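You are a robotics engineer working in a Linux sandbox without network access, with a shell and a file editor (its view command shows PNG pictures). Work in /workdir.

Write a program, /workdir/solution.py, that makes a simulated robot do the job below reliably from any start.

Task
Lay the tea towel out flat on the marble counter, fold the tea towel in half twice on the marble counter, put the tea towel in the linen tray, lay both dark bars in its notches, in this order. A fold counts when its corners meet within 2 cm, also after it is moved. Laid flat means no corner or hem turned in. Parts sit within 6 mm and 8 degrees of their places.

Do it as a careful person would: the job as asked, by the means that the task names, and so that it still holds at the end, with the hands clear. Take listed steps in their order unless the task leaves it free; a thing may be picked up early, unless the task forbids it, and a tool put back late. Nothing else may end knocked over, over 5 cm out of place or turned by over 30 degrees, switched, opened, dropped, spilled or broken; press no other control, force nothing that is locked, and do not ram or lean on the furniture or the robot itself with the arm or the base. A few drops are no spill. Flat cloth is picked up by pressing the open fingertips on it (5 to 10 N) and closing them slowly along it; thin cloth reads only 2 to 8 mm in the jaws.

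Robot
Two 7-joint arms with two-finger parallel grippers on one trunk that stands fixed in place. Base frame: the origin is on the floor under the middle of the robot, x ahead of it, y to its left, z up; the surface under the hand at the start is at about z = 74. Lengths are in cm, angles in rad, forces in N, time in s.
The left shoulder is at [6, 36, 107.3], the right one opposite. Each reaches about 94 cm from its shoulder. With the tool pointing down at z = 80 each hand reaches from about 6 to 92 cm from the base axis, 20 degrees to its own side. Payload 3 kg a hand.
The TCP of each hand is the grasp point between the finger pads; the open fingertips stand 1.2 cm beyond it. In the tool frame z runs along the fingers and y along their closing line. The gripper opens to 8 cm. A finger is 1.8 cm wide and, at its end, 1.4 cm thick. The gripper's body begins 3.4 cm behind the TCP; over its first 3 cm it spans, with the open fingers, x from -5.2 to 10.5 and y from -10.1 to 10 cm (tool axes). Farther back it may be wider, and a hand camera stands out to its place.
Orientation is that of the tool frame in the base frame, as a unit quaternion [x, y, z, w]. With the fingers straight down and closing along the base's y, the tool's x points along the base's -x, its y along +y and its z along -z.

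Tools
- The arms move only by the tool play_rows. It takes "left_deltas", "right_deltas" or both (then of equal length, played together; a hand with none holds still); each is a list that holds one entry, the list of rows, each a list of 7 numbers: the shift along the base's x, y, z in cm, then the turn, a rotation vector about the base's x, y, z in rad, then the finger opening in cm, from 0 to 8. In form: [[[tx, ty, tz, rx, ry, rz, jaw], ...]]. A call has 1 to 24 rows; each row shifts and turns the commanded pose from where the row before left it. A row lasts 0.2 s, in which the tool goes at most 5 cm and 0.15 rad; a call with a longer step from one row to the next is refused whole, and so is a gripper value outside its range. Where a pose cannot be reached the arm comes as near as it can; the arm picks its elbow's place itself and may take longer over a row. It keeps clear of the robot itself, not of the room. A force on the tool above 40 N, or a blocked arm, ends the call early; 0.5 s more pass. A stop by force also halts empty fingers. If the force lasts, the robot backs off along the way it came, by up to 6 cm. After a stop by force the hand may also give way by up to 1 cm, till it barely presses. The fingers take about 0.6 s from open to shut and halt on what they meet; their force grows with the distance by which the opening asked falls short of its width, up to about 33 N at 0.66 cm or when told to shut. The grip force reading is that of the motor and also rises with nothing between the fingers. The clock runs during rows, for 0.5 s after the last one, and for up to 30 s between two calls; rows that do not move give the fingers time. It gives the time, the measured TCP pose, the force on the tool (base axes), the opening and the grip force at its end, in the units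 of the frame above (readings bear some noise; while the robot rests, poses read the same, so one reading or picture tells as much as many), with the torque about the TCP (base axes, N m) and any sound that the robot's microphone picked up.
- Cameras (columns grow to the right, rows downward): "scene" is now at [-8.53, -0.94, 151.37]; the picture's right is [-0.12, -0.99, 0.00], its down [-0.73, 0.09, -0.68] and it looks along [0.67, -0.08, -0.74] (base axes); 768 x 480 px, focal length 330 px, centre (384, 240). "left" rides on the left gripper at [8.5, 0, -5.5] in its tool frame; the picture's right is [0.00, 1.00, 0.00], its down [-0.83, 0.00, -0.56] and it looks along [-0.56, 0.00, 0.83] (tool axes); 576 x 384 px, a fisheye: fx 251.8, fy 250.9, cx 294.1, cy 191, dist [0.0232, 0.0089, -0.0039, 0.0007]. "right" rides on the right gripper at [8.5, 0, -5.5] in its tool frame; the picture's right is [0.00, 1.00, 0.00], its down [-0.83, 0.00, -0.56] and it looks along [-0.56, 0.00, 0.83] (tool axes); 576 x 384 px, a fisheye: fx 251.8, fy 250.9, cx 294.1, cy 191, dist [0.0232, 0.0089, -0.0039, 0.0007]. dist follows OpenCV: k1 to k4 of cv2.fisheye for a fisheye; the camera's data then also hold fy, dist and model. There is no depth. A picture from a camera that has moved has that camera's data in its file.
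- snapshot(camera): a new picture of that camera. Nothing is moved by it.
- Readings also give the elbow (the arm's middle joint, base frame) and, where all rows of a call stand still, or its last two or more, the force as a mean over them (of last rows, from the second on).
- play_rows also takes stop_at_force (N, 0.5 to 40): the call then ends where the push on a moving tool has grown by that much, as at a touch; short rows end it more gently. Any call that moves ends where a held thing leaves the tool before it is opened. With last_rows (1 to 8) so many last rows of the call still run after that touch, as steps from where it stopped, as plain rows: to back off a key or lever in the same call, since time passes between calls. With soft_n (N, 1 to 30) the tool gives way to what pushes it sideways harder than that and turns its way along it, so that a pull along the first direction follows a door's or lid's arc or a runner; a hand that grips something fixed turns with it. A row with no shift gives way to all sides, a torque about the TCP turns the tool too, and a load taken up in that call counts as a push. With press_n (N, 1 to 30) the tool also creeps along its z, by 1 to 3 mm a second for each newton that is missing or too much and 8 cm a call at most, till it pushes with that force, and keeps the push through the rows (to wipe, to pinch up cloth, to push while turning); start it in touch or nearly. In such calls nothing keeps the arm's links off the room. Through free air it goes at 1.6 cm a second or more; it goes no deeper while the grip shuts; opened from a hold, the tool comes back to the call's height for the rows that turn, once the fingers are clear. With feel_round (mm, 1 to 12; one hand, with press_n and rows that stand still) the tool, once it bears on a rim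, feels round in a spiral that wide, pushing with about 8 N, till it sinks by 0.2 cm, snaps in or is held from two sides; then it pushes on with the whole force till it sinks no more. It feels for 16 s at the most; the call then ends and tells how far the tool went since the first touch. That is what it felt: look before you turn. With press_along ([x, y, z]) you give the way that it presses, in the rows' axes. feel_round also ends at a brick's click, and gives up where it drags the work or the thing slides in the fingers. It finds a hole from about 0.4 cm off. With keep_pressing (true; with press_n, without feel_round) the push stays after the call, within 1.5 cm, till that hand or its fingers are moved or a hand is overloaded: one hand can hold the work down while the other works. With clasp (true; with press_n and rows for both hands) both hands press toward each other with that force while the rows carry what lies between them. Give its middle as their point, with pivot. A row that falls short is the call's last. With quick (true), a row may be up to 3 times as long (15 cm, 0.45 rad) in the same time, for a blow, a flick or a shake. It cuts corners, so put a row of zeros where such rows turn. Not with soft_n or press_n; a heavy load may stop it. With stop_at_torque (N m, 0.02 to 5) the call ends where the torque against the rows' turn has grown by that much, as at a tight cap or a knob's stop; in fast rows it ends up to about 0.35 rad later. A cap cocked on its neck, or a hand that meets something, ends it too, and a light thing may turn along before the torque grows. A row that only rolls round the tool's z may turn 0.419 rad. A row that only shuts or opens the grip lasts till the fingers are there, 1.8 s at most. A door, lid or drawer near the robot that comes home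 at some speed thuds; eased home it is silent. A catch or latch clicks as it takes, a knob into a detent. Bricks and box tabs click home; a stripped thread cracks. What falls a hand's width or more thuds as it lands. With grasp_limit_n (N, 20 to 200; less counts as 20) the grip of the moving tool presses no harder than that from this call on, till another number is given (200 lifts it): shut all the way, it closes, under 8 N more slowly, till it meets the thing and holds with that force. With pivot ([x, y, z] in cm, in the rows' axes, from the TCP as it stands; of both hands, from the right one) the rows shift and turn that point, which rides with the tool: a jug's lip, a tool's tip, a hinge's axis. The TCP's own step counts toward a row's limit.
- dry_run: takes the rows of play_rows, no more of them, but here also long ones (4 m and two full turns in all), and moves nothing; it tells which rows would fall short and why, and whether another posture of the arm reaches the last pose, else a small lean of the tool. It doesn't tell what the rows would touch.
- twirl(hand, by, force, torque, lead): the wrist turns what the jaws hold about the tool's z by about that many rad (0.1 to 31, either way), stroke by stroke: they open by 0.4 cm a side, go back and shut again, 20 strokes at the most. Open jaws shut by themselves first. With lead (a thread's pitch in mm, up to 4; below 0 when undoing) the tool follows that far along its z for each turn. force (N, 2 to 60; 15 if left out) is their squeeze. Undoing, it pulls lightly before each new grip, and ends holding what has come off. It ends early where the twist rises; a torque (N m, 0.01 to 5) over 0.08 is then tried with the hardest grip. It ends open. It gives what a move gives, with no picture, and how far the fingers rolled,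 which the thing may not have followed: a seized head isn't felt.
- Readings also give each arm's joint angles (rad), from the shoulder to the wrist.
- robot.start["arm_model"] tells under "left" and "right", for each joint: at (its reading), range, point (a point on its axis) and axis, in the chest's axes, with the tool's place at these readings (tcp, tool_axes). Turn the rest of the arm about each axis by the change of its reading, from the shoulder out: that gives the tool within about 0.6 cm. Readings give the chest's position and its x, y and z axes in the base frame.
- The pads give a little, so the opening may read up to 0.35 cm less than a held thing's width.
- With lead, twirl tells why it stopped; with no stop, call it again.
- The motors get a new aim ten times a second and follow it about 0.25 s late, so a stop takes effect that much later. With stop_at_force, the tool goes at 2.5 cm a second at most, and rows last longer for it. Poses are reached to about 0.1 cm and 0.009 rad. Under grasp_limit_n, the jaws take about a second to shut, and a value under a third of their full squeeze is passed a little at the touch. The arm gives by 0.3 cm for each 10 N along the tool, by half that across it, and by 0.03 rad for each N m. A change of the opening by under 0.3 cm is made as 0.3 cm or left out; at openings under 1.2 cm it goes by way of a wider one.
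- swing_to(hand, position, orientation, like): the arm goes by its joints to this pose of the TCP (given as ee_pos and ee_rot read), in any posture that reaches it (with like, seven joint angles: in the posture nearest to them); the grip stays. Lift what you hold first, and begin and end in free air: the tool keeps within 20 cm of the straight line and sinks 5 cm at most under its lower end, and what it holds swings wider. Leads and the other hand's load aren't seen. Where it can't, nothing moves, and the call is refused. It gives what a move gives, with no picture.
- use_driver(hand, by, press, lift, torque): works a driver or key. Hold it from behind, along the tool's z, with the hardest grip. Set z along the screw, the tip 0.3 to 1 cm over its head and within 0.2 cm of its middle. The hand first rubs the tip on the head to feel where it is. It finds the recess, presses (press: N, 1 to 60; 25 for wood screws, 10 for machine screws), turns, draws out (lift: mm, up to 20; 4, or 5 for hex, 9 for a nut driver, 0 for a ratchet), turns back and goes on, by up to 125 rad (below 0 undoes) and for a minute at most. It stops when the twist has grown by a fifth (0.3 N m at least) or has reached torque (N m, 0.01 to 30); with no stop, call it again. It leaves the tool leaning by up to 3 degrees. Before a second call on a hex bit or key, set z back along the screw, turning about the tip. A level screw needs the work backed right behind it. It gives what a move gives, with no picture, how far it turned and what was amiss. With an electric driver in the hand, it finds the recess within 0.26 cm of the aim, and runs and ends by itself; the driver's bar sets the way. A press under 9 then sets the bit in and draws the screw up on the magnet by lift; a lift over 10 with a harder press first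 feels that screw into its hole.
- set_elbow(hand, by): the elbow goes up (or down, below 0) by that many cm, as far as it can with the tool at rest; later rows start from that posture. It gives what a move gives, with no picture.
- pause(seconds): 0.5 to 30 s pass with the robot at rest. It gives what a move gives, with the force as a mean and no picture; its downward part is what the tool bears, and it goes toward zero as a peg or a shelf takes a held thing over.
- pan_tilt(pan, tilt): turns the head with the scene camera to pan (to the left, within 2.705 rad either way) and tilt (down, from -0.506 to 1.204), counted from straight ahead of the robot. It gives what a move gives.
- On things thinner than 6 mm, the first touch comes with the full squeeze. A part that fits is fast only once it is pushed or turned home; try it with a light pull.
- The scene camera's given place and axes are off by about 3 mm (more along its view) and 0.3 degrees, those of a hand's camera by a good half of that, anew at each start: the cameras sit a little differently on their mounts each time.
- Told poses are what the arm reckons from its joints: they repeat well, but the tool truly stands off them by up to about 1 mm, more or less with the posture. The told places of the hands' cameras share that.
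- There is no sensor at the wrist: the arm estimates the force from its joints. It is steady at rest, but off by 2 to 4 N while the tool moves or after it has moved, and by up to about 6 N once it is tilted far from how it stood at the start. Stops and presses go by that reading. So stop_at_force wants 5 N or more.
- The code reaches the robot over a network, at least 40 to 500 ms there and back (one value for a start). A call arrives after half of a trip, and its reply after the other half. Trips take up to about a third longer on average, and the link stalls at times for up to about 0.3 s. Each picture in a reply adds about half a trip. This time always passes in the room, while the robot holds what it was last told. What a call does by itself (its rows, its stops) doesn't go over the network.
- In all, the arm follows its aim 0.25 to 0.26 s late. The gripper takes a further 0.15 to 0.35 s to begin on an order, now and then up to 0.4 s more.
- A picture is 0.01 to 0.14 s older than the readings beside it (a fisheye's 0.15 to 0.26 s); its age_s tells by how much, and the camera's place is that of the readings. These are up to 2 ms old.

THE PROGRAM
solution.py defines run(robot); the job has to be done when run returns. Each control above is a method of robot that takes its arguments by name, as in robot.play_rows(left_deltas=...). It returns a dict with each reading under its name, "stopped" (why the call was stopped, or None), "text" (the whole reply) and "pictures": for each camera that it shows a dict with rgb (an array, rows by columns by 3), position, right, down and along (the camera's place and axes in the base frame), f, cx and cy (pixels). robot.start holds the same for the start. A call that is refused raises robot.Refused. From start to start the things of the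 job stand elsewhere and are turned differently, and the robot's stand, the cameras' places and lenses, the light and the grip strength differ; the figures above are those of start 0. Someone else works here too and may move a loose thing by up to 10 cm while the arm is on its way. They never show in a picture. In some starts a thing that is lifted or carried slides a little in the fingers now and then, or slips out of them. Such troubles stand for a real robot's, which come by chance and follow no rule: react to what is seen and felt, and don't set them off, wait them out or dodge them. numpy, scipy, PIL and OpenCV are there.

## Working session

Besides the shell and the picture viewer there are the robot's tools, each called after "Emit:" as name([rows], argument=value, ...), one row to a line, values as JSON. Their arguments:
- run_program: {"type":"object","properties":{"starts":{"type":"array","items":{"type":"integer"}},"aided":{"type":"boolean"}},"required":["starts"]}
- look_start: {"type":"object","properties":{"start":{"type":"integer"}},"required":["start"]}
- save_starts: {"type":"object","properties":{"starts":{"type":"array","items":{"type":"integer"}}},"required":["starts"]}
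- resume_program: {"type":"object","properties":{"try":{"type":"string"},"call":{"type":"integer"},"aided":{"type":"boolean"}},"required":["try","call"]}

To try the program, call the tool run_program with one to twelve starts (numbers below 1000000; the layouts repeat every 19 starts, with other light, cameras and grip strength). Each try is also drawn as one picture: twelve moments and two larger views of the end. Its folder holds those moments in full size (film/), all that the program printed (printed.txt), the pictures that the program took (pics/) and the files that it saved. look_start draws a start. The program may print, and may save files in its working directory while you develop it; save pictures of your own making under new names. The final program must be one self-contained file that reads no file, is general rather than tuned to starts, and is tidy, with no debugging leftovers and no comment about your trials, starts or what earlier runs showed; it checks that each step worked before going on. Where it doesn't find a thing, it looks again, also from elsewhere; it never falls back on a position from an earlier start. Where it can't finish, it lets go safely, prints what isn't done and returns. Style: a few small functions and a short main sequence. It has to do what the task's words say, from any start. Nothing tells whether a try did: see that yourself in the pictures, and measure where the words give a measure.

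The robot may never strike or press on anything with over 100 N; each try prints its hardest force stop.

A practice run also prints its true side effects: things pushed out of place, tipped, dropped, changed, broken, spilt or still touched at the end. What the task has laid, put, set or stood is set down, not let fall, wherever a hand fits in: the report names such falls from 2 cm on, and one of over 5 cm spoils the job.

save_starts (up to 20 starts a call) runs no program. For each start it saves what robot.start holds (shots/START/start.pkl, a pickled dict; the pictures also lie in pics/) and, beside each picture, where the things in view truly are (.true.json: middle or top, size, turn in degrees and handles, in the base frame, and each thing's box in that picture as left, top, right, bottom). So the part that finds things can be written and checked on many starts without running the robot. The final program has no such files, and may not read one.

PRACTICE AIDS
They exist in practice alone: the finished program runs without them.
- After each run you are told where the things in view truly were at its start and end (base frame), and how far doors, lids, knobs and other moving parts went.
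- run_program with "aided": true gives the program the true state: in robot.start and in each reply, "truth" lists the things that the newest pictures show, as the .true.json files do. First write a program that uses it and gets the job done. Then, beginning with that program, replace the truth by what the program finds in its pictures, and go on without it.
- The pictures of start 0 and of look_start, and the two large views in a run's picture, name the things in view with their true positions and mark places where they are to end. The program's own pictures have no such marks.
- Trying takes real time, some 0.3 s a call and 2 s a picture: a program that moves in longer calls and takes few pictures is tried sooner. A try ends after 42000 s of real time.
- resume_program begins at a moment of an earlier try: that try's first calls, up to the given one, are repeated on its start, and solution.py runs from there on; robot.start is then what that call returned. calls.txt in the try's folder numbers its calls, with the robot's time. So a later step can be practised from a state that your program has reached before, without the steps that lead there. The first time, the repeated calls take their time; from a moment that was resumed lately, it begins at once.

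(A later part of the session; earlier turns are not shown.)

```bash
cd /workdir && cat src/p4_towel.py
```

```text
# ---------------------------------------------------------------- finding the way about

Site = namedtuple("Site", "front left back lane")


def first_sight(arms):
    for tilt in (0.85, 0.7, 1.0, 0.85):
        counter = find_counter(arms.look("scene"))
        if counter:
            return counter
        arms.robot.pan_tilt(pan=0, tilt=tilt)
    raise Trouble("the marble counter does not show")


def look_with_both(arms, x, y, z):
    arms.move(left=[pose((x, y + 22), z, 0)], right=[pose((x, y - 22), z, 0)])
    arms.rest(0.5)
    return [arms.look(hand) for hand in HANDS]


def survey(arms):
    """The marble's edges, how far back it is free, and the y of the middle of the towel's place."""
    rough = first_sight(arms)
    fronts = [seen.front for seen in map(find_counter, look_with_both(arms, rough.front + 11, rough.left - 50, 107))
              if seen and abs(seen.front - rough.front - 1.5) < 2.5]
    counter = Counter(max(fronts, default=rough.front + 1.5) + 0.25, rough.left)
    card = find_card(look_with_both(arms, counter.front + 23, counter.left - 46, 116), counter)
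    lane = np.clip(counter.left - 34, 8, 21)
    back = min([counter.front + 45] + [x for x, y in card if y > lane - 24])
    return Site(*counter, max(back, counter.front + 30), lane)


def parked(site, hand):
    return pose((site.front + 10, site.lane + {"left": 26, "right": -44}[hand]), 104, 0)


def see_cloth(arms, site, hand, z=TOP + 0.1):
    cloth = Cloth(arms.look(hand), site, z)
    if cloth.mask.sum() < 60 * cloth.res ** 2:
        raise Trouble("the towel does not show")
    return cloth


def view(arms, site, hand, at, height, z=TOP + 0.1):
    """The towel at the level z, as one hand's camera sees it from over a place."""
    arms.jaw[hand] = 1.5
    arms.move(**{hand: [pose((max(at[0], NEAREST), at[1]), height, 0)]})
    return see_cloth(arms, site, hand, z)


def overview(arms, site):
    """The towel as seen from over its place, or else from over the tray."""
    arms.move(right=[parked(site, "right")])
    with suppress(Trouble):
        cloth = view(arms, site, "left", (site.front + 12, site.lane + 2), 107)
        if cloth.points(cloth.mask)[:, 1].mean() > site.lane - 28:
            return cloth
    arms.move(left=[parked(site, "left")])
    return view(arms, site, "right", (site.front + 12, site.lane - 44), 107)


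def abreast(y, span, *points):
    """Paths for both hands, facing each other, through points (x, z) or (x, z, tilt of the fingers toward the robot)."""
    return {hand: [pose((x, y + side * span / 2), z, -90 * side, side * sum(tilt)) for x, z, *tilt in points]
            for hand, side in SIDE.items()}


def put_down(arms, site):
    """Lift what cloth the hands hold clear of the counter's edge, lower it on to the counter and take them away."""
    apart = arms.at("left") - arms.at("right")
    if np.linalg.norm(apart) < 22:
        arms.grip(4, "left")
        arms.shift(left=[*14 * unit(apart[:2]), 3])
    laden = [hand for hand in HANDS if arms.holds(hand) and (arms.at(hand)[2] > 80 or arms.at(hand)[0] < site.front)]
    idle = [hand for hand in HANDS if hand not in laden]
    if idle:
        with suppress(Trouble):
            arms.release(4, *idle)
            arms.move(**{hand: [parked(site, hand)] for hand in idle})
    if laden:
        high, paths = 128 if idle else 110, {}
        shift = site.lane - np.mean([arms.at(hand)[1] - 6 * SIDE[hand] for hand in laden])
        for hand in laden:
            x, y, _, yaw = arms.aloft(hand, high)[:4]
            paths[hand] = [pose((min(x, site.front + 28), y), high, yaw),
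                           *(pose((site.front + 16, y + shift), z, yaw) for z in (high, 81))]
        with suppress(Trouble):
            arms.move(step=3, **paths)
        with suppress(Trouble):
            arms.release(4, *laden)


# ---------------------------------------------------------------- spreading the towel

def slide(arms, force, width, **ways):
    """Press on the cloth at one point and slide it to another.

    Near the shoulder the wrist is bent, so that it does not judder.
    """
    pitch = {hand: np.clip(2.5 * (min(reach(hand, at) for at in points) - 48), -20, 0) for hand, points in ways.items()}
    arms.stroke(force, width, **{hand: [pose(at, TOUCH, 0, 0, pitch[hand]) for at in points]
                                 for hand, points in ways.items()})


def long_edge(corner):
    """The point of the long hem that is pinched to hold a corner."""
    across = left_of(corner.long)
    return Edge(corner.at + INSET * corner.long, corner.long, across * np.sign(across @ corner.short))


def handed(corner, hand):
    """The corner with that hem taken as its long one which the hand would hold at the front of the flat towel."""
    if (left_of(corner.long) @ corner.short > 0) == (hand == "left"):
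        return corner
    return corner._replace(long=corner.short, short=corner.long)


def can_pinch(site, hand, corner):
    spot = over(hand, long_edge(handed(corner, hand)), TOUCH)
    return (reach(hand, spot) < 80 and abs(spot[3] - MID_YAW[hand]) < 155
            and site.front - 1.5 < spot[0] < site.back - 9)


def draw_in(arms, site, hand, corner):
    """Slide a corner inward if it lies too near the shoulder or the counter's edge to be pinched."""
    edge = long_edge(corner)
    lack = site.front + 0.3 - (edge.at - 2 * edge.inward)[0]
    shift = (lack + 1.5) * way(0) * (lack > 0)
    while reach(hand, edge.at + shift) < CRAMPED:
        shift += 2 * way(-50 * SIDE[hand])
    if shift.any():
        x, y = corner.at + 5 * unit(corner.long + corner.short)
        at = np.array([max(x, site.front + 2), y])
        slide(arms, PUSH, 0, **{hand: (at, at + shift)})
    return corner._replace(at=corner.at + shift)


def pinch_corner(arms, site, hand, corner):
    """Hover over a corner and pinch it if it lies open in a close picture; tell whether it did."""
    corner = draw_in(arms, site, hand, handed(corner, hand))
    arms.jaw[hand] = 6
    arms.move(**{hand: [over(hand, long_edge(corner), z) for z in (max(arms.at(hand)[2] - 8, 88), 87)]})
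    for again in (handed(c, hand) for c in find_corners(Cloth(arms.look(hand), site), CLEAR)):
        if np.linalg.norm(again.at - corner.at) < 4 and again.long @ corner.long > 0.7:
            arms.pinch(4.8, **{hand: long_edge(again)})
            return True
    return False


def pinch_tip(arms, hand, cloth, outward):
    """Pinch the part of the towel that stands out farthest in a direction, from its sides so that it gets no dog-ear.

    Far from the shoulder, where the hand leans outward, the jaws close across the arm so that both fingers touch.
    """
    tip = tip_of(cloth, outward)[0]
    along = heading(outward if reach(hand, tip) < REACH + 2 else tip - SHOULDER[hand][:2])
    edge = Edge(tip, way(MID_YAW[hand] + (along - MID_YAW[hand] + 90) % 180 - 90), np.zeros(2))
    arms.move(**{hand: [over(hand, edge, max(arms.at(hand)[2] - 8, 92))]})
    arms.pinch(5.4, **{hand: edge})


def pinch_flap(arms, site, cloth):
    """Pinch one of the narrowest tips of the towel's outline with the left hand."""
    tips = [(outward, *tip_of(cloth, outward)) for outward in map(way, range(0, 360, 15))]
    tips = [(area * np.random.uniform(1, 1.5), outward) for outward, (x, y), area in tips
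            if site.front + 3 < x < site.back - 9 and site.lane - 24 < y < site.left - 3]
    if not tips:
        return fetch_towel(arms, site, cloth)
    pinch_tip(arms, "left", cloth, min(tips, key=lambda tip: tip[0])[1])


def fetch_towel(arms, site, cloth):
    """Pinch a towel that has strayed from its place anywhere, to bring it back."""
    points = cloth.points(~cloth.grown(~cloth.mask, 3) & (cloth.x > site.front + 1))
    if not len(points):
        raise Trouble("the towel is out of reach")
    at = points[np.argmin(np.linalg.norm(points - points.mean(0) - np.random.normal(0, 2, 2), axis=1))]
    hand = "left" if at[1] > site.lane - 20 else "right"
    arms.move(**{other: [pose((max(at[0], NEAREST), at[1]), 100, 0) if other == hand else parked(site, other)]
                 for other in HANDS})
    arms.pinch(6, **{hand: Edge(at, way(0), np.zeros(2))})
    arms.rise(hand)
    raise Trouble("the towel has to come back to its place")


def trail(arms, site, path):
    """Hang the towel from the left hand and draw it along the counter, so that its lowest corner trails behind.

    The path holds points (y, z), with y counted from where it ends. The towel hangs free at the second one.
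    """
    x = site.front + 13
    end = min(site.left - 4, site.lane + 28, np.sqrt(REACH ** 2 - x ** 2) - 3)
    spots = [pose((x, end + y), z, -90) for y, z in path]
    arms.move(left=[pose((x, arms.at("left")[1]), 104, arms.here("left")[3]), *spots[:2]],
              right=[parked(site, "right")] * 3)
    arms.rest(1)
    arms.move(step=3, left=spots[2:])


def pinch_tail(arms, site):
    """Trail the towel, lower down if it hangs short, and pinch its end with the right hand."""
    for path in (((-39, 138), (-54, 136), (-50, 132), (-21, 122), (0, 101)),
                 ((-25, 118), (-40, 114), (-37, 107), (-18, 94), (0, 80))):
        trail(arms, site, path)
        head = arms.at("left")[1]
        for _ in range(3):
            cloth = view(arms, site, "right", (site.front + 11, head - 42), 102)
            if head - tip_of(cloth, way(-90))[0][1] < 19:
                break
            with suppress(Trouble):
                pinch_tip(arms, "right", cloth, way(-90))
                return arms.rise("right", z=82)
    raise Trouble("the towel does not trail")


def lay_diagonal(arms, site):
    """Stretch the towel, held by opposite corners, and lay it as a triangle whose free corners point at the robot."""
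    y = min(site.lane + 29, site.left - 5) - 25
    span = np.clip(np.linalg.norm(arms.at("left") - arms.at("right")), 27.5, 46)
    near, far = site.front - 3, min(site.front + 30, site.back - 7)
    tilt = max(3 * (NEAREST - 2 - near), 0)
    arms.move(**abreast(y, span, (site.front + 10, 108), (near, 106, tilt)))
    arms.feel(8, **abreast(y, 51, (near, 106, tilt)))
    span = arms.at("left")[1] - arms.at("right")[1] - 2
    arms.move(step=2.5, **abreast(y, span, (near, 100, tilt), (near + 7, 96, tilt / 2), (far, 84)))
    arms.release(4, "right")


def pinch_mate(arms, site):
    """Pinch the triangle's free corner that shares a long hem with the one in the left hand, if it lies on top."""
    held = arms.at("left")[:2]
    cloth = view(arms, site, "right", (site.front + 9, held[1] - 36), 101)
    for corner in (handed(c, "right") for c in find_corners(cloth, CLEAR)):
        hem = held - corner.at
        if (SHORT + 0.5 < np.linalg.norm(hem) < LONG + 1 and hem[0] > 7 and unit(hem) @ corner.long > 0.8
                and can_pinch(site, "right", corner) and lies_on_top(cloth, corner)):
            return pinch_corner(arms, site, "right", corner)
    return False


def lay_flat(arms, site):
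    """Hang the towel by its long hem and lay it down toward the robot."""
    arms.rise(*HANDS, z=84)
    arms.move(**abreast(site.lane, 35, (site.front + 14, 115)))
    arms.feel(10, **abreast(site.lane, SPAN, (site.front + 14, 115)))
    span = arms.at("left")[1] - arms.at("right")[1]
    if span < 38:
        raise Trouble("the hands hold no long hem")
    x = min(np.clip(site.back + 2.5, site.front + 37.5, site.front + 42), FARTHEST)
    tilt = np.interp(x, (FARTHEST - 6, FARTHEST), (-10, -25))
    arms.move(step=3, **abreast(site.lane, span, (x, 113, tilt), (x, 110.5, tilt)))
    arms.rest(1.5)
    arms.move(step=3.5, **abreast(site.lane, span, (x - 8, 105.5, tilt), (x - 33.5, 79.8),
                                  (min(x - 33.5, front_line(site) + 4), 79.8)))
    arms.release(5, *HANDS)


def front_line(site):
    """The x at which the spread towel's near hem belongs: behind the counter's edge if there is room for that."""
    return np.clip(site.back - SHORT - 0.5, site.front - 2.5, max(site.front + 1.5, NEAREST - 2))


def slide_sheet(arms, site, points, x):
    """Press on the spread towel at two points and slide them till they lie abreast at x."""
    goals = np.c_[[x, x], site.lane + np.array([0.5, -0.5]) * np.linalg.norm(points[0] - points[1])]
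    slide(arms, PUSH, 8, **dict(zip(HANDS, zip(points, goals))))


def smooth(arms, site, sheet):
    """Slide the towel till its near hem hangs over the counter's edge and falls open, and draw it back."""
    x, hem = max(site.front + 2, NEAREST), site.front - 7
    slide_sheet(arms, site, sheet.at([14, -14], [x - hem - SHORT / 2] * 2), x)
    depth = min(30, site.back - 5 - front_line(site))
    slide_sheet(arms, site, np.array([(hem + depth, site.lane + y) for y in (14, -14)]), front_line(site) + depth)


def stroke_hem(arms, site, sheet, end, shift):
    """Stroke out both corners of the near (-1) or the far (1) hem, each while the other hand holds the hem down."""
    at = lambda p, inset: np.maximum(sheet.at(p, end * (SHORT / 2 - inset)) + shift, (site.front + 0.5, -np.inf))
    for (hand, side), other in zip(SIDE.items(), reversed(HANDS)):
        hold = pose(at(-12 * side, 3), TOUCH, 0)
        arms.move(**{hand: [pose(at(16 * side, 3), 88, 0)], other: [raised(hold, 88)]})
        arms.touch_down(**{other: hold})
        arms.press(1.5 * PUSH, **{other: []})
        for inset in (3.5, 1):
            slide(arms, LIGHT, 0, **{hand: (at(16 * side, inset), at(23 * side, inset))})
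        arms.rise(other)


def iron(arms, site, sheet):
    """Stroke the kinks out of the corners; for the far ones the towel is slid toward the robot and back."""
    shift = way(0) * (site.front - 7 - sheet_corners(sheet)[:2, 0].mean())
    near, far = (sheet.at([14, -14], [q, q]) for q in (max(NEAREST - site.front, 2) + 7 - SHORT / 2, 9))
    stroke_hem(arms, site, sheet, -1, 0)
    slide(arms, PUSH, 8, **dict(zip(HANDS, zip(near, near + shift))))
    stroke_hem(arms, site, sheet, 1, shift)
    slide(arms, PUSH, 8, **dict(zip(HANDS, zip(far + shift, far))))


def square_up(arms, site, sheet):
    """Slide the spread towel on to its place."""
    depth = 9 if sheet_corners(sheet)[:2, 0].mean() > front_line(site) + 2 else min(28, site.back - 6 - front_line(site))
    slide_sheet(arms, site, sheet.at([14, -14], [depth - SHORT / 2] * 2), front_line(site) + depth + 0.5)


def unskew(arms, site, sheet, by):
    """Stretch the spread towel's shorter diagonal, so that its far hem goes so far to the left."""
    depth = min(SHORT - 4, site.back - 6 - sheet_corners(sheet)[:2, 0].mean())
    left, right = sheet.at([LONG / 2 - 4, 4 - LONG / 2], np.array([depth, 4])[::1 if by > 0 else -1] - SHORT / 2)
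    pull = (0.5 + 0.5 * abs(by)) * unit(left - right)
    slide(arms, PUSH, 0, left=(left, left + pull), right=(right, right - pull))


def spread_by_corner(arms, site, cloth):
    """From one corner, get the one opposite, then the other end of its long hem, and lay the towel down.

    Where a corner does not show, the towel is left stretched out, which brings others to light.
    """
    corners = [c for c in find_corners(cloth, CLEAR + 0.02) if can_pinch(site, "left", c) and c.at[1] > site.lane - 20]
    corners.sort(key=lambda c: c.misfit + 0.02 * (handed(c, "left") is not c) + 0.002 * (c.at[0] - c.at[1])
                 + 0.004 * max(CRAMPED - reach("left", c.at), 0))
    arms.move(right=[arms.aloft("right", 95), parked(site, "right")])
    by_corner = any(pinch_corner(arms, site, "left", corner) for corner in corners[:3])
    if not by_corner:
        pinch_flap(arms, site, overview(arms, site))
    pinch_tail(arms, site)
    lay_diagonal(arms, site)
    if by_corner and pinch_mate(arms, site):
        lay_flat(arms, site)
    else:
        arms.release(4, "left")


def in_place(site, sheet):
    near = sheet_corners(sheet)[:2]
    behind = near[:, 0] - front_line(site)
    return -1.8 < behind.min() and behind.max() < 7 and np.ptp(behind) < 5 and abs(near[:, 1].mean() - site.lane) < 6


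def spread(arms, site):
    """Lay the towel out flat, and give how it lies."""
    remedies = pulls = 0
    squeezed = max(front_line(site) + SHORT - site.back, 0)
    for done in arms.attempts(ROUNDS):
        cloth, sheet = overview(arms, site), None
        for hand in HANDS:
            arms.untwist(hand)
        with suppress(Trouble):
            sheet = fit_sheet(cloth, site)
        uneven = sheet and unevenness(cloth, sheet, site.front + 0.5, pulls) > 1 + min(0.08 * done, 0.5) + 0.25 * squeezed
        try:
            if not sheet or sheet.misfit > 0.14 or (uneven and remedies > 1):
                remedies = pulls = 0
                spread_by_corner(arms, site, cloth)
            elif uneven:
                remedies, pulls = remedies + 1, 0
                smooth(arms, site, sheet)
            elif not in_place(site, sheet):
                square_up(arms, site, sheet)
            elif abs(lacking_skew(sheet)) > 0.5 and pulls < 2:
                pulls += 1
                unskew(arms, site, sheet, lacking_skew(sheet))
            else:
                return sheet
        except Trouble as trouble:
            print("Spreading the towel again:", trouble)
            put_down(arms, site)
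    raise Trouble("the towel is not laid flat")
```

```bash
cd /workdir && cat src/p5_fold.py src/p6_bars.py
```

```text
# ---------------------------------------------------------------- folding

def hem_middle(sheet, side):
    """Where the left (1) or the right (-1) short hem is pinched for the first fold."""
    at, behind = sheet.at([side * (LONG / 2 - 2.5)] * 2, np.array([0, 4]) + 0.22 * side + 0.06)
    return Edge(at, -side * left_of(unit(behind - at)), np.zeros(2))


def fold_once(arms, site, sheet):
    """Lift the towel by the middles of its short hems and lay it down doubled, with its open side to the robot.

    Its hems come up over the counter's edge, which keeps their corners from turning under.
    """
    arms.jaw.update(left=4.8, right=4.8)
    arms.move(**{hand: [over(hand, hem_middle(sheet, side), z) for z in (92, 88)] for hand, side in SIDE.items()})
    arms.pinch(4.8, **{hand: hem_middle(fit_end(Cloth(arms.look(hand), site), sheet, side), side)
                       for hand, side in SIDE.items()})
    left, right = arms.at("left"), arms.at("right")
    span, edge, x = np.linalg.norm(left - right), site.front, site.front + 20.5
    arms.move(step=3, **abreast(site.lane, span, ((left[0] + right[0]) / 2, 94), (edge - 4, 94)))
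    arms.rest(1)
    arms.move(step=2.5, **abreast(site.lane, span, (edge - 4, 89.5), (edge + 3, 89.5), (edge + 10, 87, 10),
                                  (x - 6, 81, 25), (x - 3.5, 77.7, 25), (x, 77.6, 25)))


def swing_path(left, right, shift):
    """The way from the fold's left end round the front to its right end, which it misses by a shift."""
    middle, half = (left + right) / 2, np.linalg.norm(left - right) / 2
    arc = ((0, 0.975, 5, 10), (25, 0.9, 8, 2), (60, 0.85, 10, 0), (110, 0.85, 10, -4), (140, 0.9, 8, -14),
           (160, 0.965, 5.5, -21), (179, 1.015, 3.8, -25))
    return [pose(middle + share * half * way(90 + turn) + shift * min(turn / 160, 1), TOP + height, turn - 90, lean)
            for turn, share, height, lean in arc]


def see_corners(arms, site, z):
    """A plan of the place where the corners are to meet, taken while the left hand holds the towel."""
    with suppress(Trouble):
        arms.move(right=[pose((max(site.front + 6, NEAREST), site.lane - 36), 97, 0)])
    cloth = see_cloth(arms, site, "right", z)
    arms.move(right=[parked(site, "right")])
    return cloth


def with_mate(corner, fold):
    """A corner, and the one that is as much too short as it is too long for a fold held at that place."""
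    return np.array([corner, (2 * (fold[0] - DROP) - corner[0], corner[1])])


def fold_again(arms, site, reds, slack):
    """Let go of the fold's right end and swing its left end on to it, once more if it lands well off.

    Tell whether the corners meet within the slack. If they do not, this fold is opened again.
    """
    left, right = arms.at("left")[:2], arms.at("right")[:2]
    arms.release(6, "right")
    lower = with_mate(outermost(see_corners(arms, site, TOP + 0.3)) + 0.2, right)
    shift, back = np.array([0.1, -0.9]), []
    for _ in range(2):
        path = swing_path(left, right, shift)
        arms.move(step=2.5, left=back + path[3 * bool(back):])
        cloth = see_corners(arms, site, TOP + 0.8)
        top = fit_top(cloth, reds, outermost(cloth))
        upper = with_mate(top.at(LONG / 2, SHORT / 2), arms.at("left") + CREEP)
        meet = top.misfit < 0.075 and pdist(np.vstack([lower, upper, outermost(cloth) + CREEP])).max() < slack
        miss = lower.mean(0) - upper.mean(0)
        if meet or np.linalg.norm(miss) < 0.9:
            break
        shift, back = shift + np.clip(0.85 * miss, -1.5, 1.5), path[-2:1:-1]
    if not meet:
        arms.move(step=2.5, left=path[-2::-1] + [pose(left, TOP + 3.8, -90, 25)])
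    arms.release(6, "left")
    return meet


def unfold(arms, site, reds):
    """Pinch the once folded towel's top layer by its corners and lay the towel out again."""
    top = fit_flap(overview(arms, site), reds)
    edges = {hand: Edge(top.at(side * (LONG / 2 - INSET), 3 - SHORT / 2), way(-90 * side), np.zeros(2))
             for hand, side in SIDE.items()}
    arms.move(**{hand: [over(hand, edge, 92)] for hand, edge in edges.items()})
    arms.pinch(4.2, **edges)
    lay_flat(arms, site)


# ---------------------------------------------------------------- into the tray

def see_pack(arms, site, hand, at, inward, z=TOP + 0.7):
    """A plan of the twice folded towel and its corners, as seen looking inward from its short open end."""
    cloth = view(arms, site, hand, at, z + 24, z)
    return cloth, check_size(in_order(outline(cloth, site.front + 0.9), inward), SHORT / 2, LONG / 2, 2.5)


def pat(arms, hand, quad, z):
    """Press the tips of the folded towel's open corners flat, where they lie at the level z."""
    inward = unit(quad[2] - quad[0])
    arms.stroke(PUSH, 0, **{hand: [pose(quad[0] + 1.2 * inward, TOUCH + z - TOP, heading(inward) - 90 * SIDE[hand])]})


def see_tray(arms, site, looks=0):
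    """The tray's pose and the picture that shows it, from other places after many looks."""
    arms.jaw["right"] = 8
    for x, y in np.roll([(11, -86), (11, -78), (11, -94), (20, -86)], -max(looks - 4, 0), 0):
        arms.move(right=[pose((site.front + x, site.left + y), 106, 0)])
        pic = arms.look("right")
        for tray in find_boxes(pic, site, TRAY_BOX):
            return tray, pic
    raise Trouble("the tray does not show")


def slide_to_edge(arms, site, quad, overhang):
    """Turn and slide the folded towel till its open corner stands out over the counter's edge; give its corners."""
    goal = np.array([site.front - overhang - 0.3, site.lane - 9])
    for slack in (0.6, 0.6, 0.7, 0.9):
        corner, inward = quad[0], unit(quad[2] - quad[0])
        turn = heading(inward) / 2
        if abs(corner[0] - site.front + overhang) < slack and abs(turn) < 7 * slack:
            return quad
        arms.stroke(8, 8, left=(pose(corner + 12 * inward, TOUCH, turn), pose(goal + 12 * way(0), TOUCH, -turn)))
        _, quad = see_pack(arms, site, "left", goal + 14 * way(0), way(DIAGONAL))
    raise Trouble("the towel does not slide to the edge")


def scoop_pose(site, y, back, down, width):
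    """The pose with the lower fingertip so far back and down from the counter's edge, and the upper one over the cloth.

    The hand lies as flat as the trunk lets it.
    """
    lean = np.clip(3.5 * (site.front - max(back, 1.9) - 18), 25, 65)
    fingers, upward = way(lean - 90), way(lean)
    tip = np.array([site.front - back, TOP - min(down, max(width * upward[1] - 2.1, 0.3))])
    x, z = tip - 1.2 * fingers + width / 2 * upward
    return pose((x, y), z, 90, lean)


def take_corners(arms, site, y):
    """Scoop the overhanging corners up with the lower finger, and lift the towel if the grip has all four."""
    scoop = np.array([(1.0, 4.4, 8), (1.1, 3.4, 7), (1.5, 2.3, 6), (1.9, 1.3, 5), (1.9, 0.5, 4),
                      (1.2, 0.3, 3.4), (0.6, 0.2, 2.8), (0.6, 0, 2), (0.6, -0.1, 1.4)])
    entry, path = scoop_pose(site, y, 4.5, 4.4, 8), [scoop_pose(site, y, *row) for row in scoop]
    at = lambda x, z, lean: pose((site.front + x, y), z, 90, lean)
    arms.jaw["right"] = 8
    arms.move(left=[parked(site, "left")] * 2, right=[at(8, 94, 0), raised(entry, 82)])
    arms.move(step=2, right=[entry, path[0]])
    arms.play({"right": np.c_[np.diff(path, axis=0)[:, :3], np.zeros((len(path) - 1, 3)), scoop[1:, 2]]})
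    arms.grip(0, "right")
    if arms.opening("right") < 0.37:
        arms.grip(4, "right")
        arms.move(step=2, right=[raised(entry, 82)])
        arms.move(right=[at(8, 94, 0), parked(site, "right")])
        return False
    arms.move(step=2.5, right=[at(0, 81, path[0][4] - 10), at(5, 93, 20), at(14, 104, 0)])
    return True


def put_in_tray(arms, site):
    """Lift the folded towel by its corners and lay it down along its diagonal, into a near corner of the tray."""
    _, quad = see_pack(arms, site, "left", (site.front + 12, site.lane - 11), way(90))
    pat(arms, "left", quad, TOP + 0.3)
    for overhang in (4, 5, 4):
        quad = slide_to_edge(arms, site, quad, overhang)
        tray, _ = see_tray(arms, site)
        if take_corners(arms, site, quad[0, 1]):
            break
    else:
        raise Trouble("the grip misses the corners")
    toward = tray.angle - DIAGONAL
    at = lambda ahead, aside, z, lean=0: pose(tray.at + ahead * way(toward) + aside * way(toward + 90),
                                              z, toward + 90, lean)
    arms.move(step=3, right=[at(15.5, 0, 105.5)])
    arms.rest(1)
    arms.move(step=2, right=[at(15, 0, 102), at(15, 0, 99), at(11.5, -1.5, 93),
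                             at(3.5, -3.5, 86), at(-3.5, -2.5, 82, 15)])
    arms.feel(10, right=[at(-9, -0.5, 79.4, 20)])
    arms.release(4, "right")


def check_stowed(arms, site):
    """Make sure that the towel lies neatly folded in the tray, and pat its corners down."""
    tray, _ = see_tray(arms, site)
    cloth, quad = see_pack(arms, site, "right", tray.at - (2, 0), way(tray.angle), TOP + 1.5)
    if np.linalg.norm(quad.mean(0) - tray.at) > 3.5 or fit_pack(cloth, quad).misfit > 0.09:
        raise Trouble("the towel does not lie neatly in the tray")
    pat(arms, "right", quad, TOP + 1.1)


def stow_towel(arms, site):
    """Spread the towel, fold it twice and put it in the tray, starting over where a step goes wrong."""
    for done in arms.attempts(TRIES):
        try:
            sheet = spread(arms, site)
            fold_once(arms, site, sheet)
            if fold_again(arms, site, sheet.reds, 1.75 + 0.05 * done):
                put_in_tray(arms, site)
                return check_stowed(arms, site)
            print("Opening the towel again: its corners do not meet")
            unfold(arms, site, sheet.reds)
        except Trouble as trouble:
            print("Starting over with the towel:", trouble)
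            put_down(arms, site)
    raise Trouble("the towel is not folded and in the tray, and no bar is laid")


# ---------------------------------------------------------------- the bars

def over_bar(bar, z):
    return pose(bar.at, z, bar.angle)


def slid(bar, by):
    return Pose(bar.at + by * way(bar.angle), bar.angle)


def take_bar(arms, bar, bottom):
    """Grip a bar and lift it, after another look from close by if it lies on the counter."""
    arms.jaw["right"] = 3.1
    if bottom == TOP:
        arms.move(right=[pose(bar.at + 4 * way(bar.angle - 90), 88, bar.angle - 90)])
        bar = fit_box(arms.look("right"), bar_box(bottom), bar)
        if not bar:
            raise Trouble("the bar is no longer where it was")
    spot = over_bar(bar, bottom + GRIP_HEIGHT)
    arms.move(right=[raised(spot, 86), raised(spot, max(79.5, spot[2] + 3))])
    if arms.feel(10, right=[spot]) and arms.at("right")[2] > spot[2] + 0.6:
        raise Trouble("something is in the fingers' way")
    arms.grip(0, "right")
    if abs(arms.opening("right") - BAR[1]) > 0.4:
        raise Trouble("the grip missed the bar")
    arms.move(step=2.5, right=[raised(spot, spot[2] + 6)])


def seat_bar(arms, line):
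    """Lower the held bar into a pair of notches, feeling for them where it comes down on the rim."""
    seated, clear = NOTCH_FLOOR + GRIP_HEIGHT, RIM + GRIP_HEIGHT + 1.2
    wiggle = [[*way(line.angle + 90) * 0.15 * x, 0, 0, 0, 0.02 * turn, 0]
              for x, turn in ((1, 0), (-2, 0), (1, 0), (0, 1), (0, -1), (0, -1), (0, 1))]
    for miss in (0, 0.35, -0.35, 0.7, -0.7, 0):
        spot = over_bar(line._replace(at=line.at + miss * way(line.angle - 90)), clear)
        height = max(clear, arms.at("right")[2])
        arms.move(step=3, right=[arms.here("right", height), raised(spot, height), spot])
        if not arms.feel(6, right=[raised(spot, seated - 0.8)]):
            break
        if arms.at("right")[2] > seated + 0.35:
            arms.press(7, right=wiggle)
        if arms.at("right")[2] < seated + 0.8:
            return
    raise Trouble("the bar does not find the notches")


def move_bar(arms, bar, bottom, line):
    """Bring a bar into a pair of notches, or else set it down on what lies under it."""
    try:
        take_bar(arms, bar, bottom)
        seat_bar(arms, line)
    except Trouble as trouble:
        print("Laying a bar again:", trouble)
        if arms.holds("right"):
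            arms.feel(10, right=[arms.here("right", TOUCH)])
    arms.release(3.1, "right")


def underside(arms, bar):
    """Touch the top of a bar that lies on the tray, and give the height of its underside."""
    arms.grip(0, "right")
    arms.move(right=[over_bar(bar, 88), over_bar(bar, 83)])
    touched = arms.feel(8, right=[over_bar(bar, TOUCH + 2.5)])
    bottom = arms.at("right")[2] - TOUCH + TOP - BAR[1]
    arms.rise("right")
    if not touched:
        raise Trouble("no bar is felt where one shows")
    return bottom


def mend_bar(arms, site, rough, bottom, line):
    """Bring a bar that lies awry on the tray into a pair of notches.

    It is looked at end on, in case it leans, and gripped where no wall is under the fingers.
    """
    arms.jaw["right"] = 8
    arms.move(right=[over_bar(slid(rough, -5), 104)])
    for bar in find_raised_bars(arms.look("right"), site, bottom):
        if abs((bar.at - rough.at) @ way(rough.angle + 90)) < 4:
            room = {by: abs(abs((slid(bar, by).at - line.at) @ way(line.angle)) - WALL) for by in (0, -2.5, 2.5)}
            by = 0 if room[0] > 2.5 else max(room, key=room.get)
            return move_bar(arms, slid(bar, by), bottom, slid(line, by))
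    raise Trouble("a bar does not show where it is felt")


def fetch_bar(arms, site, pic, tray, line):
    """Bring a bar that lies in no notch toward the given ones: one that fell on the tray, or the nearest loose one."""
    filled = [notches for notches in notch_lines(tray) if bar_lies_in(pic, notches)]
    loose = [bar for bar in find_boxes(pic, site, bar_box(TOP)) if not over_tray(bar, tray)]
    for bar in find_raised_bars(pic, site, NOTCH_FLOOR) if len(filled + loose) < 2 else []:
        if over_tray(bar, tray) and all(np.linalg.norm(bar.at - notches.at) > 3 for notches in filled):
            return mend_bar(arms, site, bar, underside(arms, bar), line)
    if not loose:
        raise Trouble("a bar does not show")
    bar, *others = sorted(loose, key=lambda bar: bar.at[0])
    if outside(bar.at, tray, TRAY) < 3.9 or any(outside(bar.at, other, BAR) < 3 for other in others):
        return arms.stroke(5, 8, right=[pose(bar.at + (0, y), TOUCH + BAR[1], bar.angle - 90) for y in (0, 19)])
    return move_bar(arms, bar, TOP, line)


def sits_well(arms, site, line):
    """Feel whether a bar is down in its notches and look whether it is on their middle; lay it again if it is not."""
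    bottom = underside(arms, line)
    if abs(bottom - NOTCH_FLOOR) > 0.4:
        mend_bar(arms, site, line, bottom, line)
        return False
    arms.jaw["right"] = 8
    arms.move(right=[pose(line.at + 3 * way(line.angle - 90), 90, line.angle - 90)])
    shift = bar_shift(arms.look("right"), line)
    if abs(shift) > 0.45:
        move_bar(arms, slid(line, shift), NOTCH_FLOOR, line)
    return abs(shift) <= 0.45


def lay_bars(arms, site):
    """Lay a bar in each pair of notches, looking after each one."""
    for done in range(ROUNDS):
        tray, pic = see_tray(arms, site, done)
        empty = [line for line in notch_lines(tray) if not bar_lies_in(pic, line)]
        try:
            if empty:
                fetch_bar(arms, site, pic, tray, empty[0])
            elif all(sits_well(arms, site, line) for line in notch_lines(tray)):
                return
        except Trouble as trouble:
            print("Looking at the bars again:", trouble)
    raise Trouble("the bars are not both in their notches")


def run(robot):
    arms = Arms(robot)
    try:
        site = survey(arms)
        stow_towel(arms, site)
        lay_bars(arms, site)
        print("The towel lies folded in the tray, under both bars.")
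    except Trouble as trouble:
        print("Not done:", trouble)
        with suppress(Trouble):
            arms.release(4, *HANDS)
```

```bash
cd /workdir && cat dev/ed.py && cat dev/g5.py && cat dev/build.sh && cat dev/smoke5.py && cat dev/spy.py
```

```text
import re
class Src:
    def __init__(s,name): s.p='/workdir/src/'+name+'.py'; s.t=open(s.p).read()
    def __enter__(s): return s
    def __exit__(s,*e):
        if not e[0]: open(s.p,'w').write(s.t.rstrip('\n')+'\n')
    def swap(s,name,new):
        i=s.t.index('\ndef '+name+'(')+1; j=s.t.find('\n\n\n',i); j=len(s.t) if j<0 else j+3
        s.t=s.t[:i]+(new.strip('\n')+'\n\n\n' if new else '')+s.t[j:]
    def method(s,name,new):
        i=s.t.index('\n    def '+name+'(')+1; j=s.t.find('\n\n    def ',i); j=len(s.t) if j<0 else j+2
        s.t=s.t[:i]+(new.strip('\n')+'\n\n' if new else '')+s.t[j:]
    def sub(s,a,b,n=1):
        assert s.t.count(a)>=1 and (n==0 or s.t.count(a)==n),(a,s.t.count(a)); s.t=s.t.replace(a,b)
LIGHT = (3, 5)[START % 2]
PATIENCE = 330
def trial(robot):
    global PATIENCE
    arms = Arms(robot)
    site = survey(arms)
    for _ in range(2):
        try:
            pinch_flap(arms, site, overview(arms, site)); pinch_tail(arms, site); lay_diagonal(arms, site); arms.release(4, "left")
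        except Trouble as t:
            print("prep", t); put_down(arms, site)
    for done in arms.attempts(9):
        cloth, sheet = overview(arms, site), None
        for hand in HANDS: arms.untwist(hand)
        with suppress(Trouble): sheet = fit_sheet(cloth, site)
        try:
            if not sheet or sheet.misfit > 0.14:
                PATIENCE = 420 if arms.state["t"] < 300 else 0
                spread_by_corner(arms, site, cloth)
            elif unevenness(cloth, sheet, site.front + .5, 0) > 2.3 and PATIENCE < 450:
                PATIENCE = 450; smooth(arms, site, sheet)
            else:
                iron(arms, site, sheet)
                PATIENCE = arms.state["t"] + 50
                sheet = spread(arms, site)
                if arms.state["t"] < 520:
                    fold_once(arms, site, sheet)
                    fold_again(arms, site, sheet.reds, 9)
                return
        except Trouble as t:
            print("Not done:", t); put_down(arms, site)
#!/bin/bash
# build.sh [experiment]  -> solution.py ; "final" leaves the wrapper out
cd /workdir
if [ "$1" = final ]; then cat src/p*.py > solution.py; else cat src/p*.py dev/spy.py ${1:+dev/$1.py} > solution.py; fi
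python -m py_compile solution.py && wc -l solution.py
s=open('/workdir/dev/smoke.py').read()
exec(s[:s.index("for h in HANDS: arms.white")]); exec(s[s.index("def attempt"):s.index("a='016_start10")])
site=Site(40.3,47,79,13)
for h in HANDS: arms.white[h]=marble_white(survey_white('81.306.62',h))
P=lambda *c:[picpath('81.306.%d'%k) for k in c]
arms.robot.truth=[{'name':'tea towel','own_corners':true_corners('81.306.62')}]
f.pics=P(62); sh=fit_sheet(Cloth(arms.look('left'),site),site)
attempt(iron,arms,site,sh)


# ---- dev wrapper
import builtins, os, sys, traceback, json
START = int(os.getcwd().split("start")[-1]) if "start" in os.getcwd() else 0
def log(*a):
    with open("log.txt", "a") as f: builtins.print(*a, file=f)
def print(*a):
    log("**", *a)
R = lambda v, n=1: str(np.round(np.asarray(v, float), n).tolist()).replace(", ", ",")
class Spy:
    def __init__(s, robot): s.r = robot; s.start = robot.start; s.Refused = robot.Refused; s.n = 0; s.seen = {}; s.truth = robot.start.get("truth")
    def __getattr__(s, name):
        def f(**k):
            r = getattr(s.r, name)(**k); s.n += 1
            who = ">".join(fr.name for fr in traceback.extract_stack()[:-1] if fr.filename == f.__code__.co_filename and fr.name not in ("run", "_run", "play", "trial", "stow_towel", "g", "pinch_corner", "<listcomp>", "<dictcomp>", "<module>"))
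            line = f"{s.n} [{r.get('t', 0):.0f}] {who}"
            if name == "snapshot": line += " " + k["camera"]
            else:
                for h in HANDS:
                    if h + "_deltas" in k: line += f" {h[0].upper()}{R(r[h + '_ee_pos'])} F{np.round(r[h + '_force']).astype(int).tolist()} o{r[h + '_opening']}".replace(", ", ",")
                for h in HANDS:
                    if h + "_deltas" in k or k.get("hand") == h: line += f" J{h[0]}{R(r[h + '_joint angles'])}"
                if r.get("stopped"): line += " STOP " + r["stopped"][:70]
                short = [x for x in r.get("text", "").split("\n") if " short" in x or "reach" in x]
                if short: line += " SHORT " + " ".join(short)[:400]
            s.truth = r.get("truth") or s.truth
            new = {}
            for t in r.get("truth") or []:
                if t["name"] == "tea towel": new["T"] = f"{t['own_corners']} {t['lies_open']} {t['top_z']}".replace(", ", ",")
                if t["name"] == "linen tray" and "centre" in t: new["Y"] = R(t["centre"] + [t["yaw"]])
                if t["name"] == "dark bar": new["B"] = (new.get("B", "") + " " + R(t["centre"] + [t["yaw"], t["tilt"]])).strip()
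            for key, v in new.items():
                if v != s.seen.get(key): line += f"\n      {key} " + v
                s.seen[key] = v
            log(line)
            return r
        return f
_find = find_corners
def find_corners(cloth, limit=0.2):
    cs = _find(cloth, 0.14)
    log("   corners", [(np.round(c.at, 1).tolist(), round(heading(c.long)), round(heading(c.short)), round(float(c.misfit), 3)) for c in cs[:6]])
    return [c for c in cs if c.misfit < limit]
def spied(name, show, only=lambda caller: True):
    inner = globals()[name]
    def g(*a, **k):
        r = inner(*a, **k)
        if only(sys._getframe(1).f_code.co_name): log("   " + name, show(r, *a))
        return r
    globals()[name] = g
P = lambda p: p and R(np.r_[p.at, p.angle], 2)
spied("in_order", lambda q, *a: f"{R(q)} sides {R(sides(q))}")
spied("find_boxes", lambda r, pic, c, box: f"{box.size} {box.bottom} " + " ".join(map(P, r)))
spied("fit_box", lambda r, *a: P(r), lambda caller: caller != "find_boxes")
spied("bar_shift", lambda r, *a: r and round(r, 2))
spied("lies_on_top", lambda r, *a: r)
spied("survey", lambda r, *a: R(r))
spied("fit_sheet", lambda r, *a: f"U {unevenness(a[0], r, a[1].front + .5, 0):.2f} skew {skew(r):.2f} std {r.misfit:.3f} flaw {r.flaw:.2f} tips {R(8.49 - np.linalg.norm(sheet_corners(r) - sheet_corners(r, 6), axis=1))} sides {R(sides(sheet_corners(r)))} quad {R(sheet_corners(r))}")
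_run = globals().get("run")
def run(robot):
    try: (globals().get("trial") or _run)(Spy(robot))
    except Exception:
        log("** " + traceback.format_exc()[-400:].replace("\n", " "))
spied("fit_pack", lambda r, *a: f"std {r.misfit:.3f} flaw {r.flaw:.2f}")
_fp = fit_pack
def fit_pack(cloth, quad):
    top = _fp(cloth, quad)
    log("   pack", R(top.at(LONG / 2, SHORT / 2) - quad[0]), R(top.at(LONG / 2, 0) - quad[1]))
    return top
def _truth(robot):
    return np.array([t for t in robot.truth if t["name"] == "tea towel"][0]["own_corners"])
_fo, _pd, _wm, _sc, _ft, _hm = fold_once, pdist, with_mate, see_corners, fit_top, hem_middle
def fold_once(arms, site, sheet):
    global ORDER, ROBOT
    ROBOT = arms.robot
    if ROBOT.truth:
        S = _truth(ROBOT); A, B = S[:, 0].argsort()[:2], S[:, 0].argsort()[2:]
        nl, nr = A[np.argsort(-S[A, 1])]; fl, fr = B[np.argsort(-S[B, 1])]; ORDER = [fr, nr, nl, fl]
        log("   flat", R(S[ORDER]), sheet.reds)
    return _fo(arms, site, sheet)
def see_corners(arms, site, z):
    c = _sc(arms, site, z)
    if ROBOT.truth: log("   peek", "strip" if z < TOP + .5 else "swing", R(_truth(ROBOT)[ORDER]), R(arms.at("left")), R(outermost(c), 2))
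    return c
def pdist(points):
    log("   gap", round(_pd(points).max(), 2), R(points, 2)); return _pd(points)
spied("with_mate", lambda r, *a: R(r, 2))
spied("fit_top", lambda r, *a: f"{r.misfit:.3f}")
spied("hem_middle", lambda r, sheet, side: f"{side} {R(r.at, 2)}", lambda c: True)
_cs = check_stowed
def check_stowed(arms, site):
    try: _cs(arms, site)
    finally:
        if ROBOT.truth: log("   peek tray", R(_truth(ROBOT)[ORDER]), "[0,0,0] [0,0]")
_pat = pat
def pat(arms, hand, quad, z):
    def say(w):
        if ROBOT.truth:
            T = _truth(ROBOT)[ORDER]; log("   pat", hand, w, R(T[:, 2] - z + .3), round(_pd(T[:, :2]).max(), 2), round(_pd(T).max(), 2), R(T[3, :2] - quad[0]))
    say("before"); _pat(arms, hand, quad, z); say("after")
```

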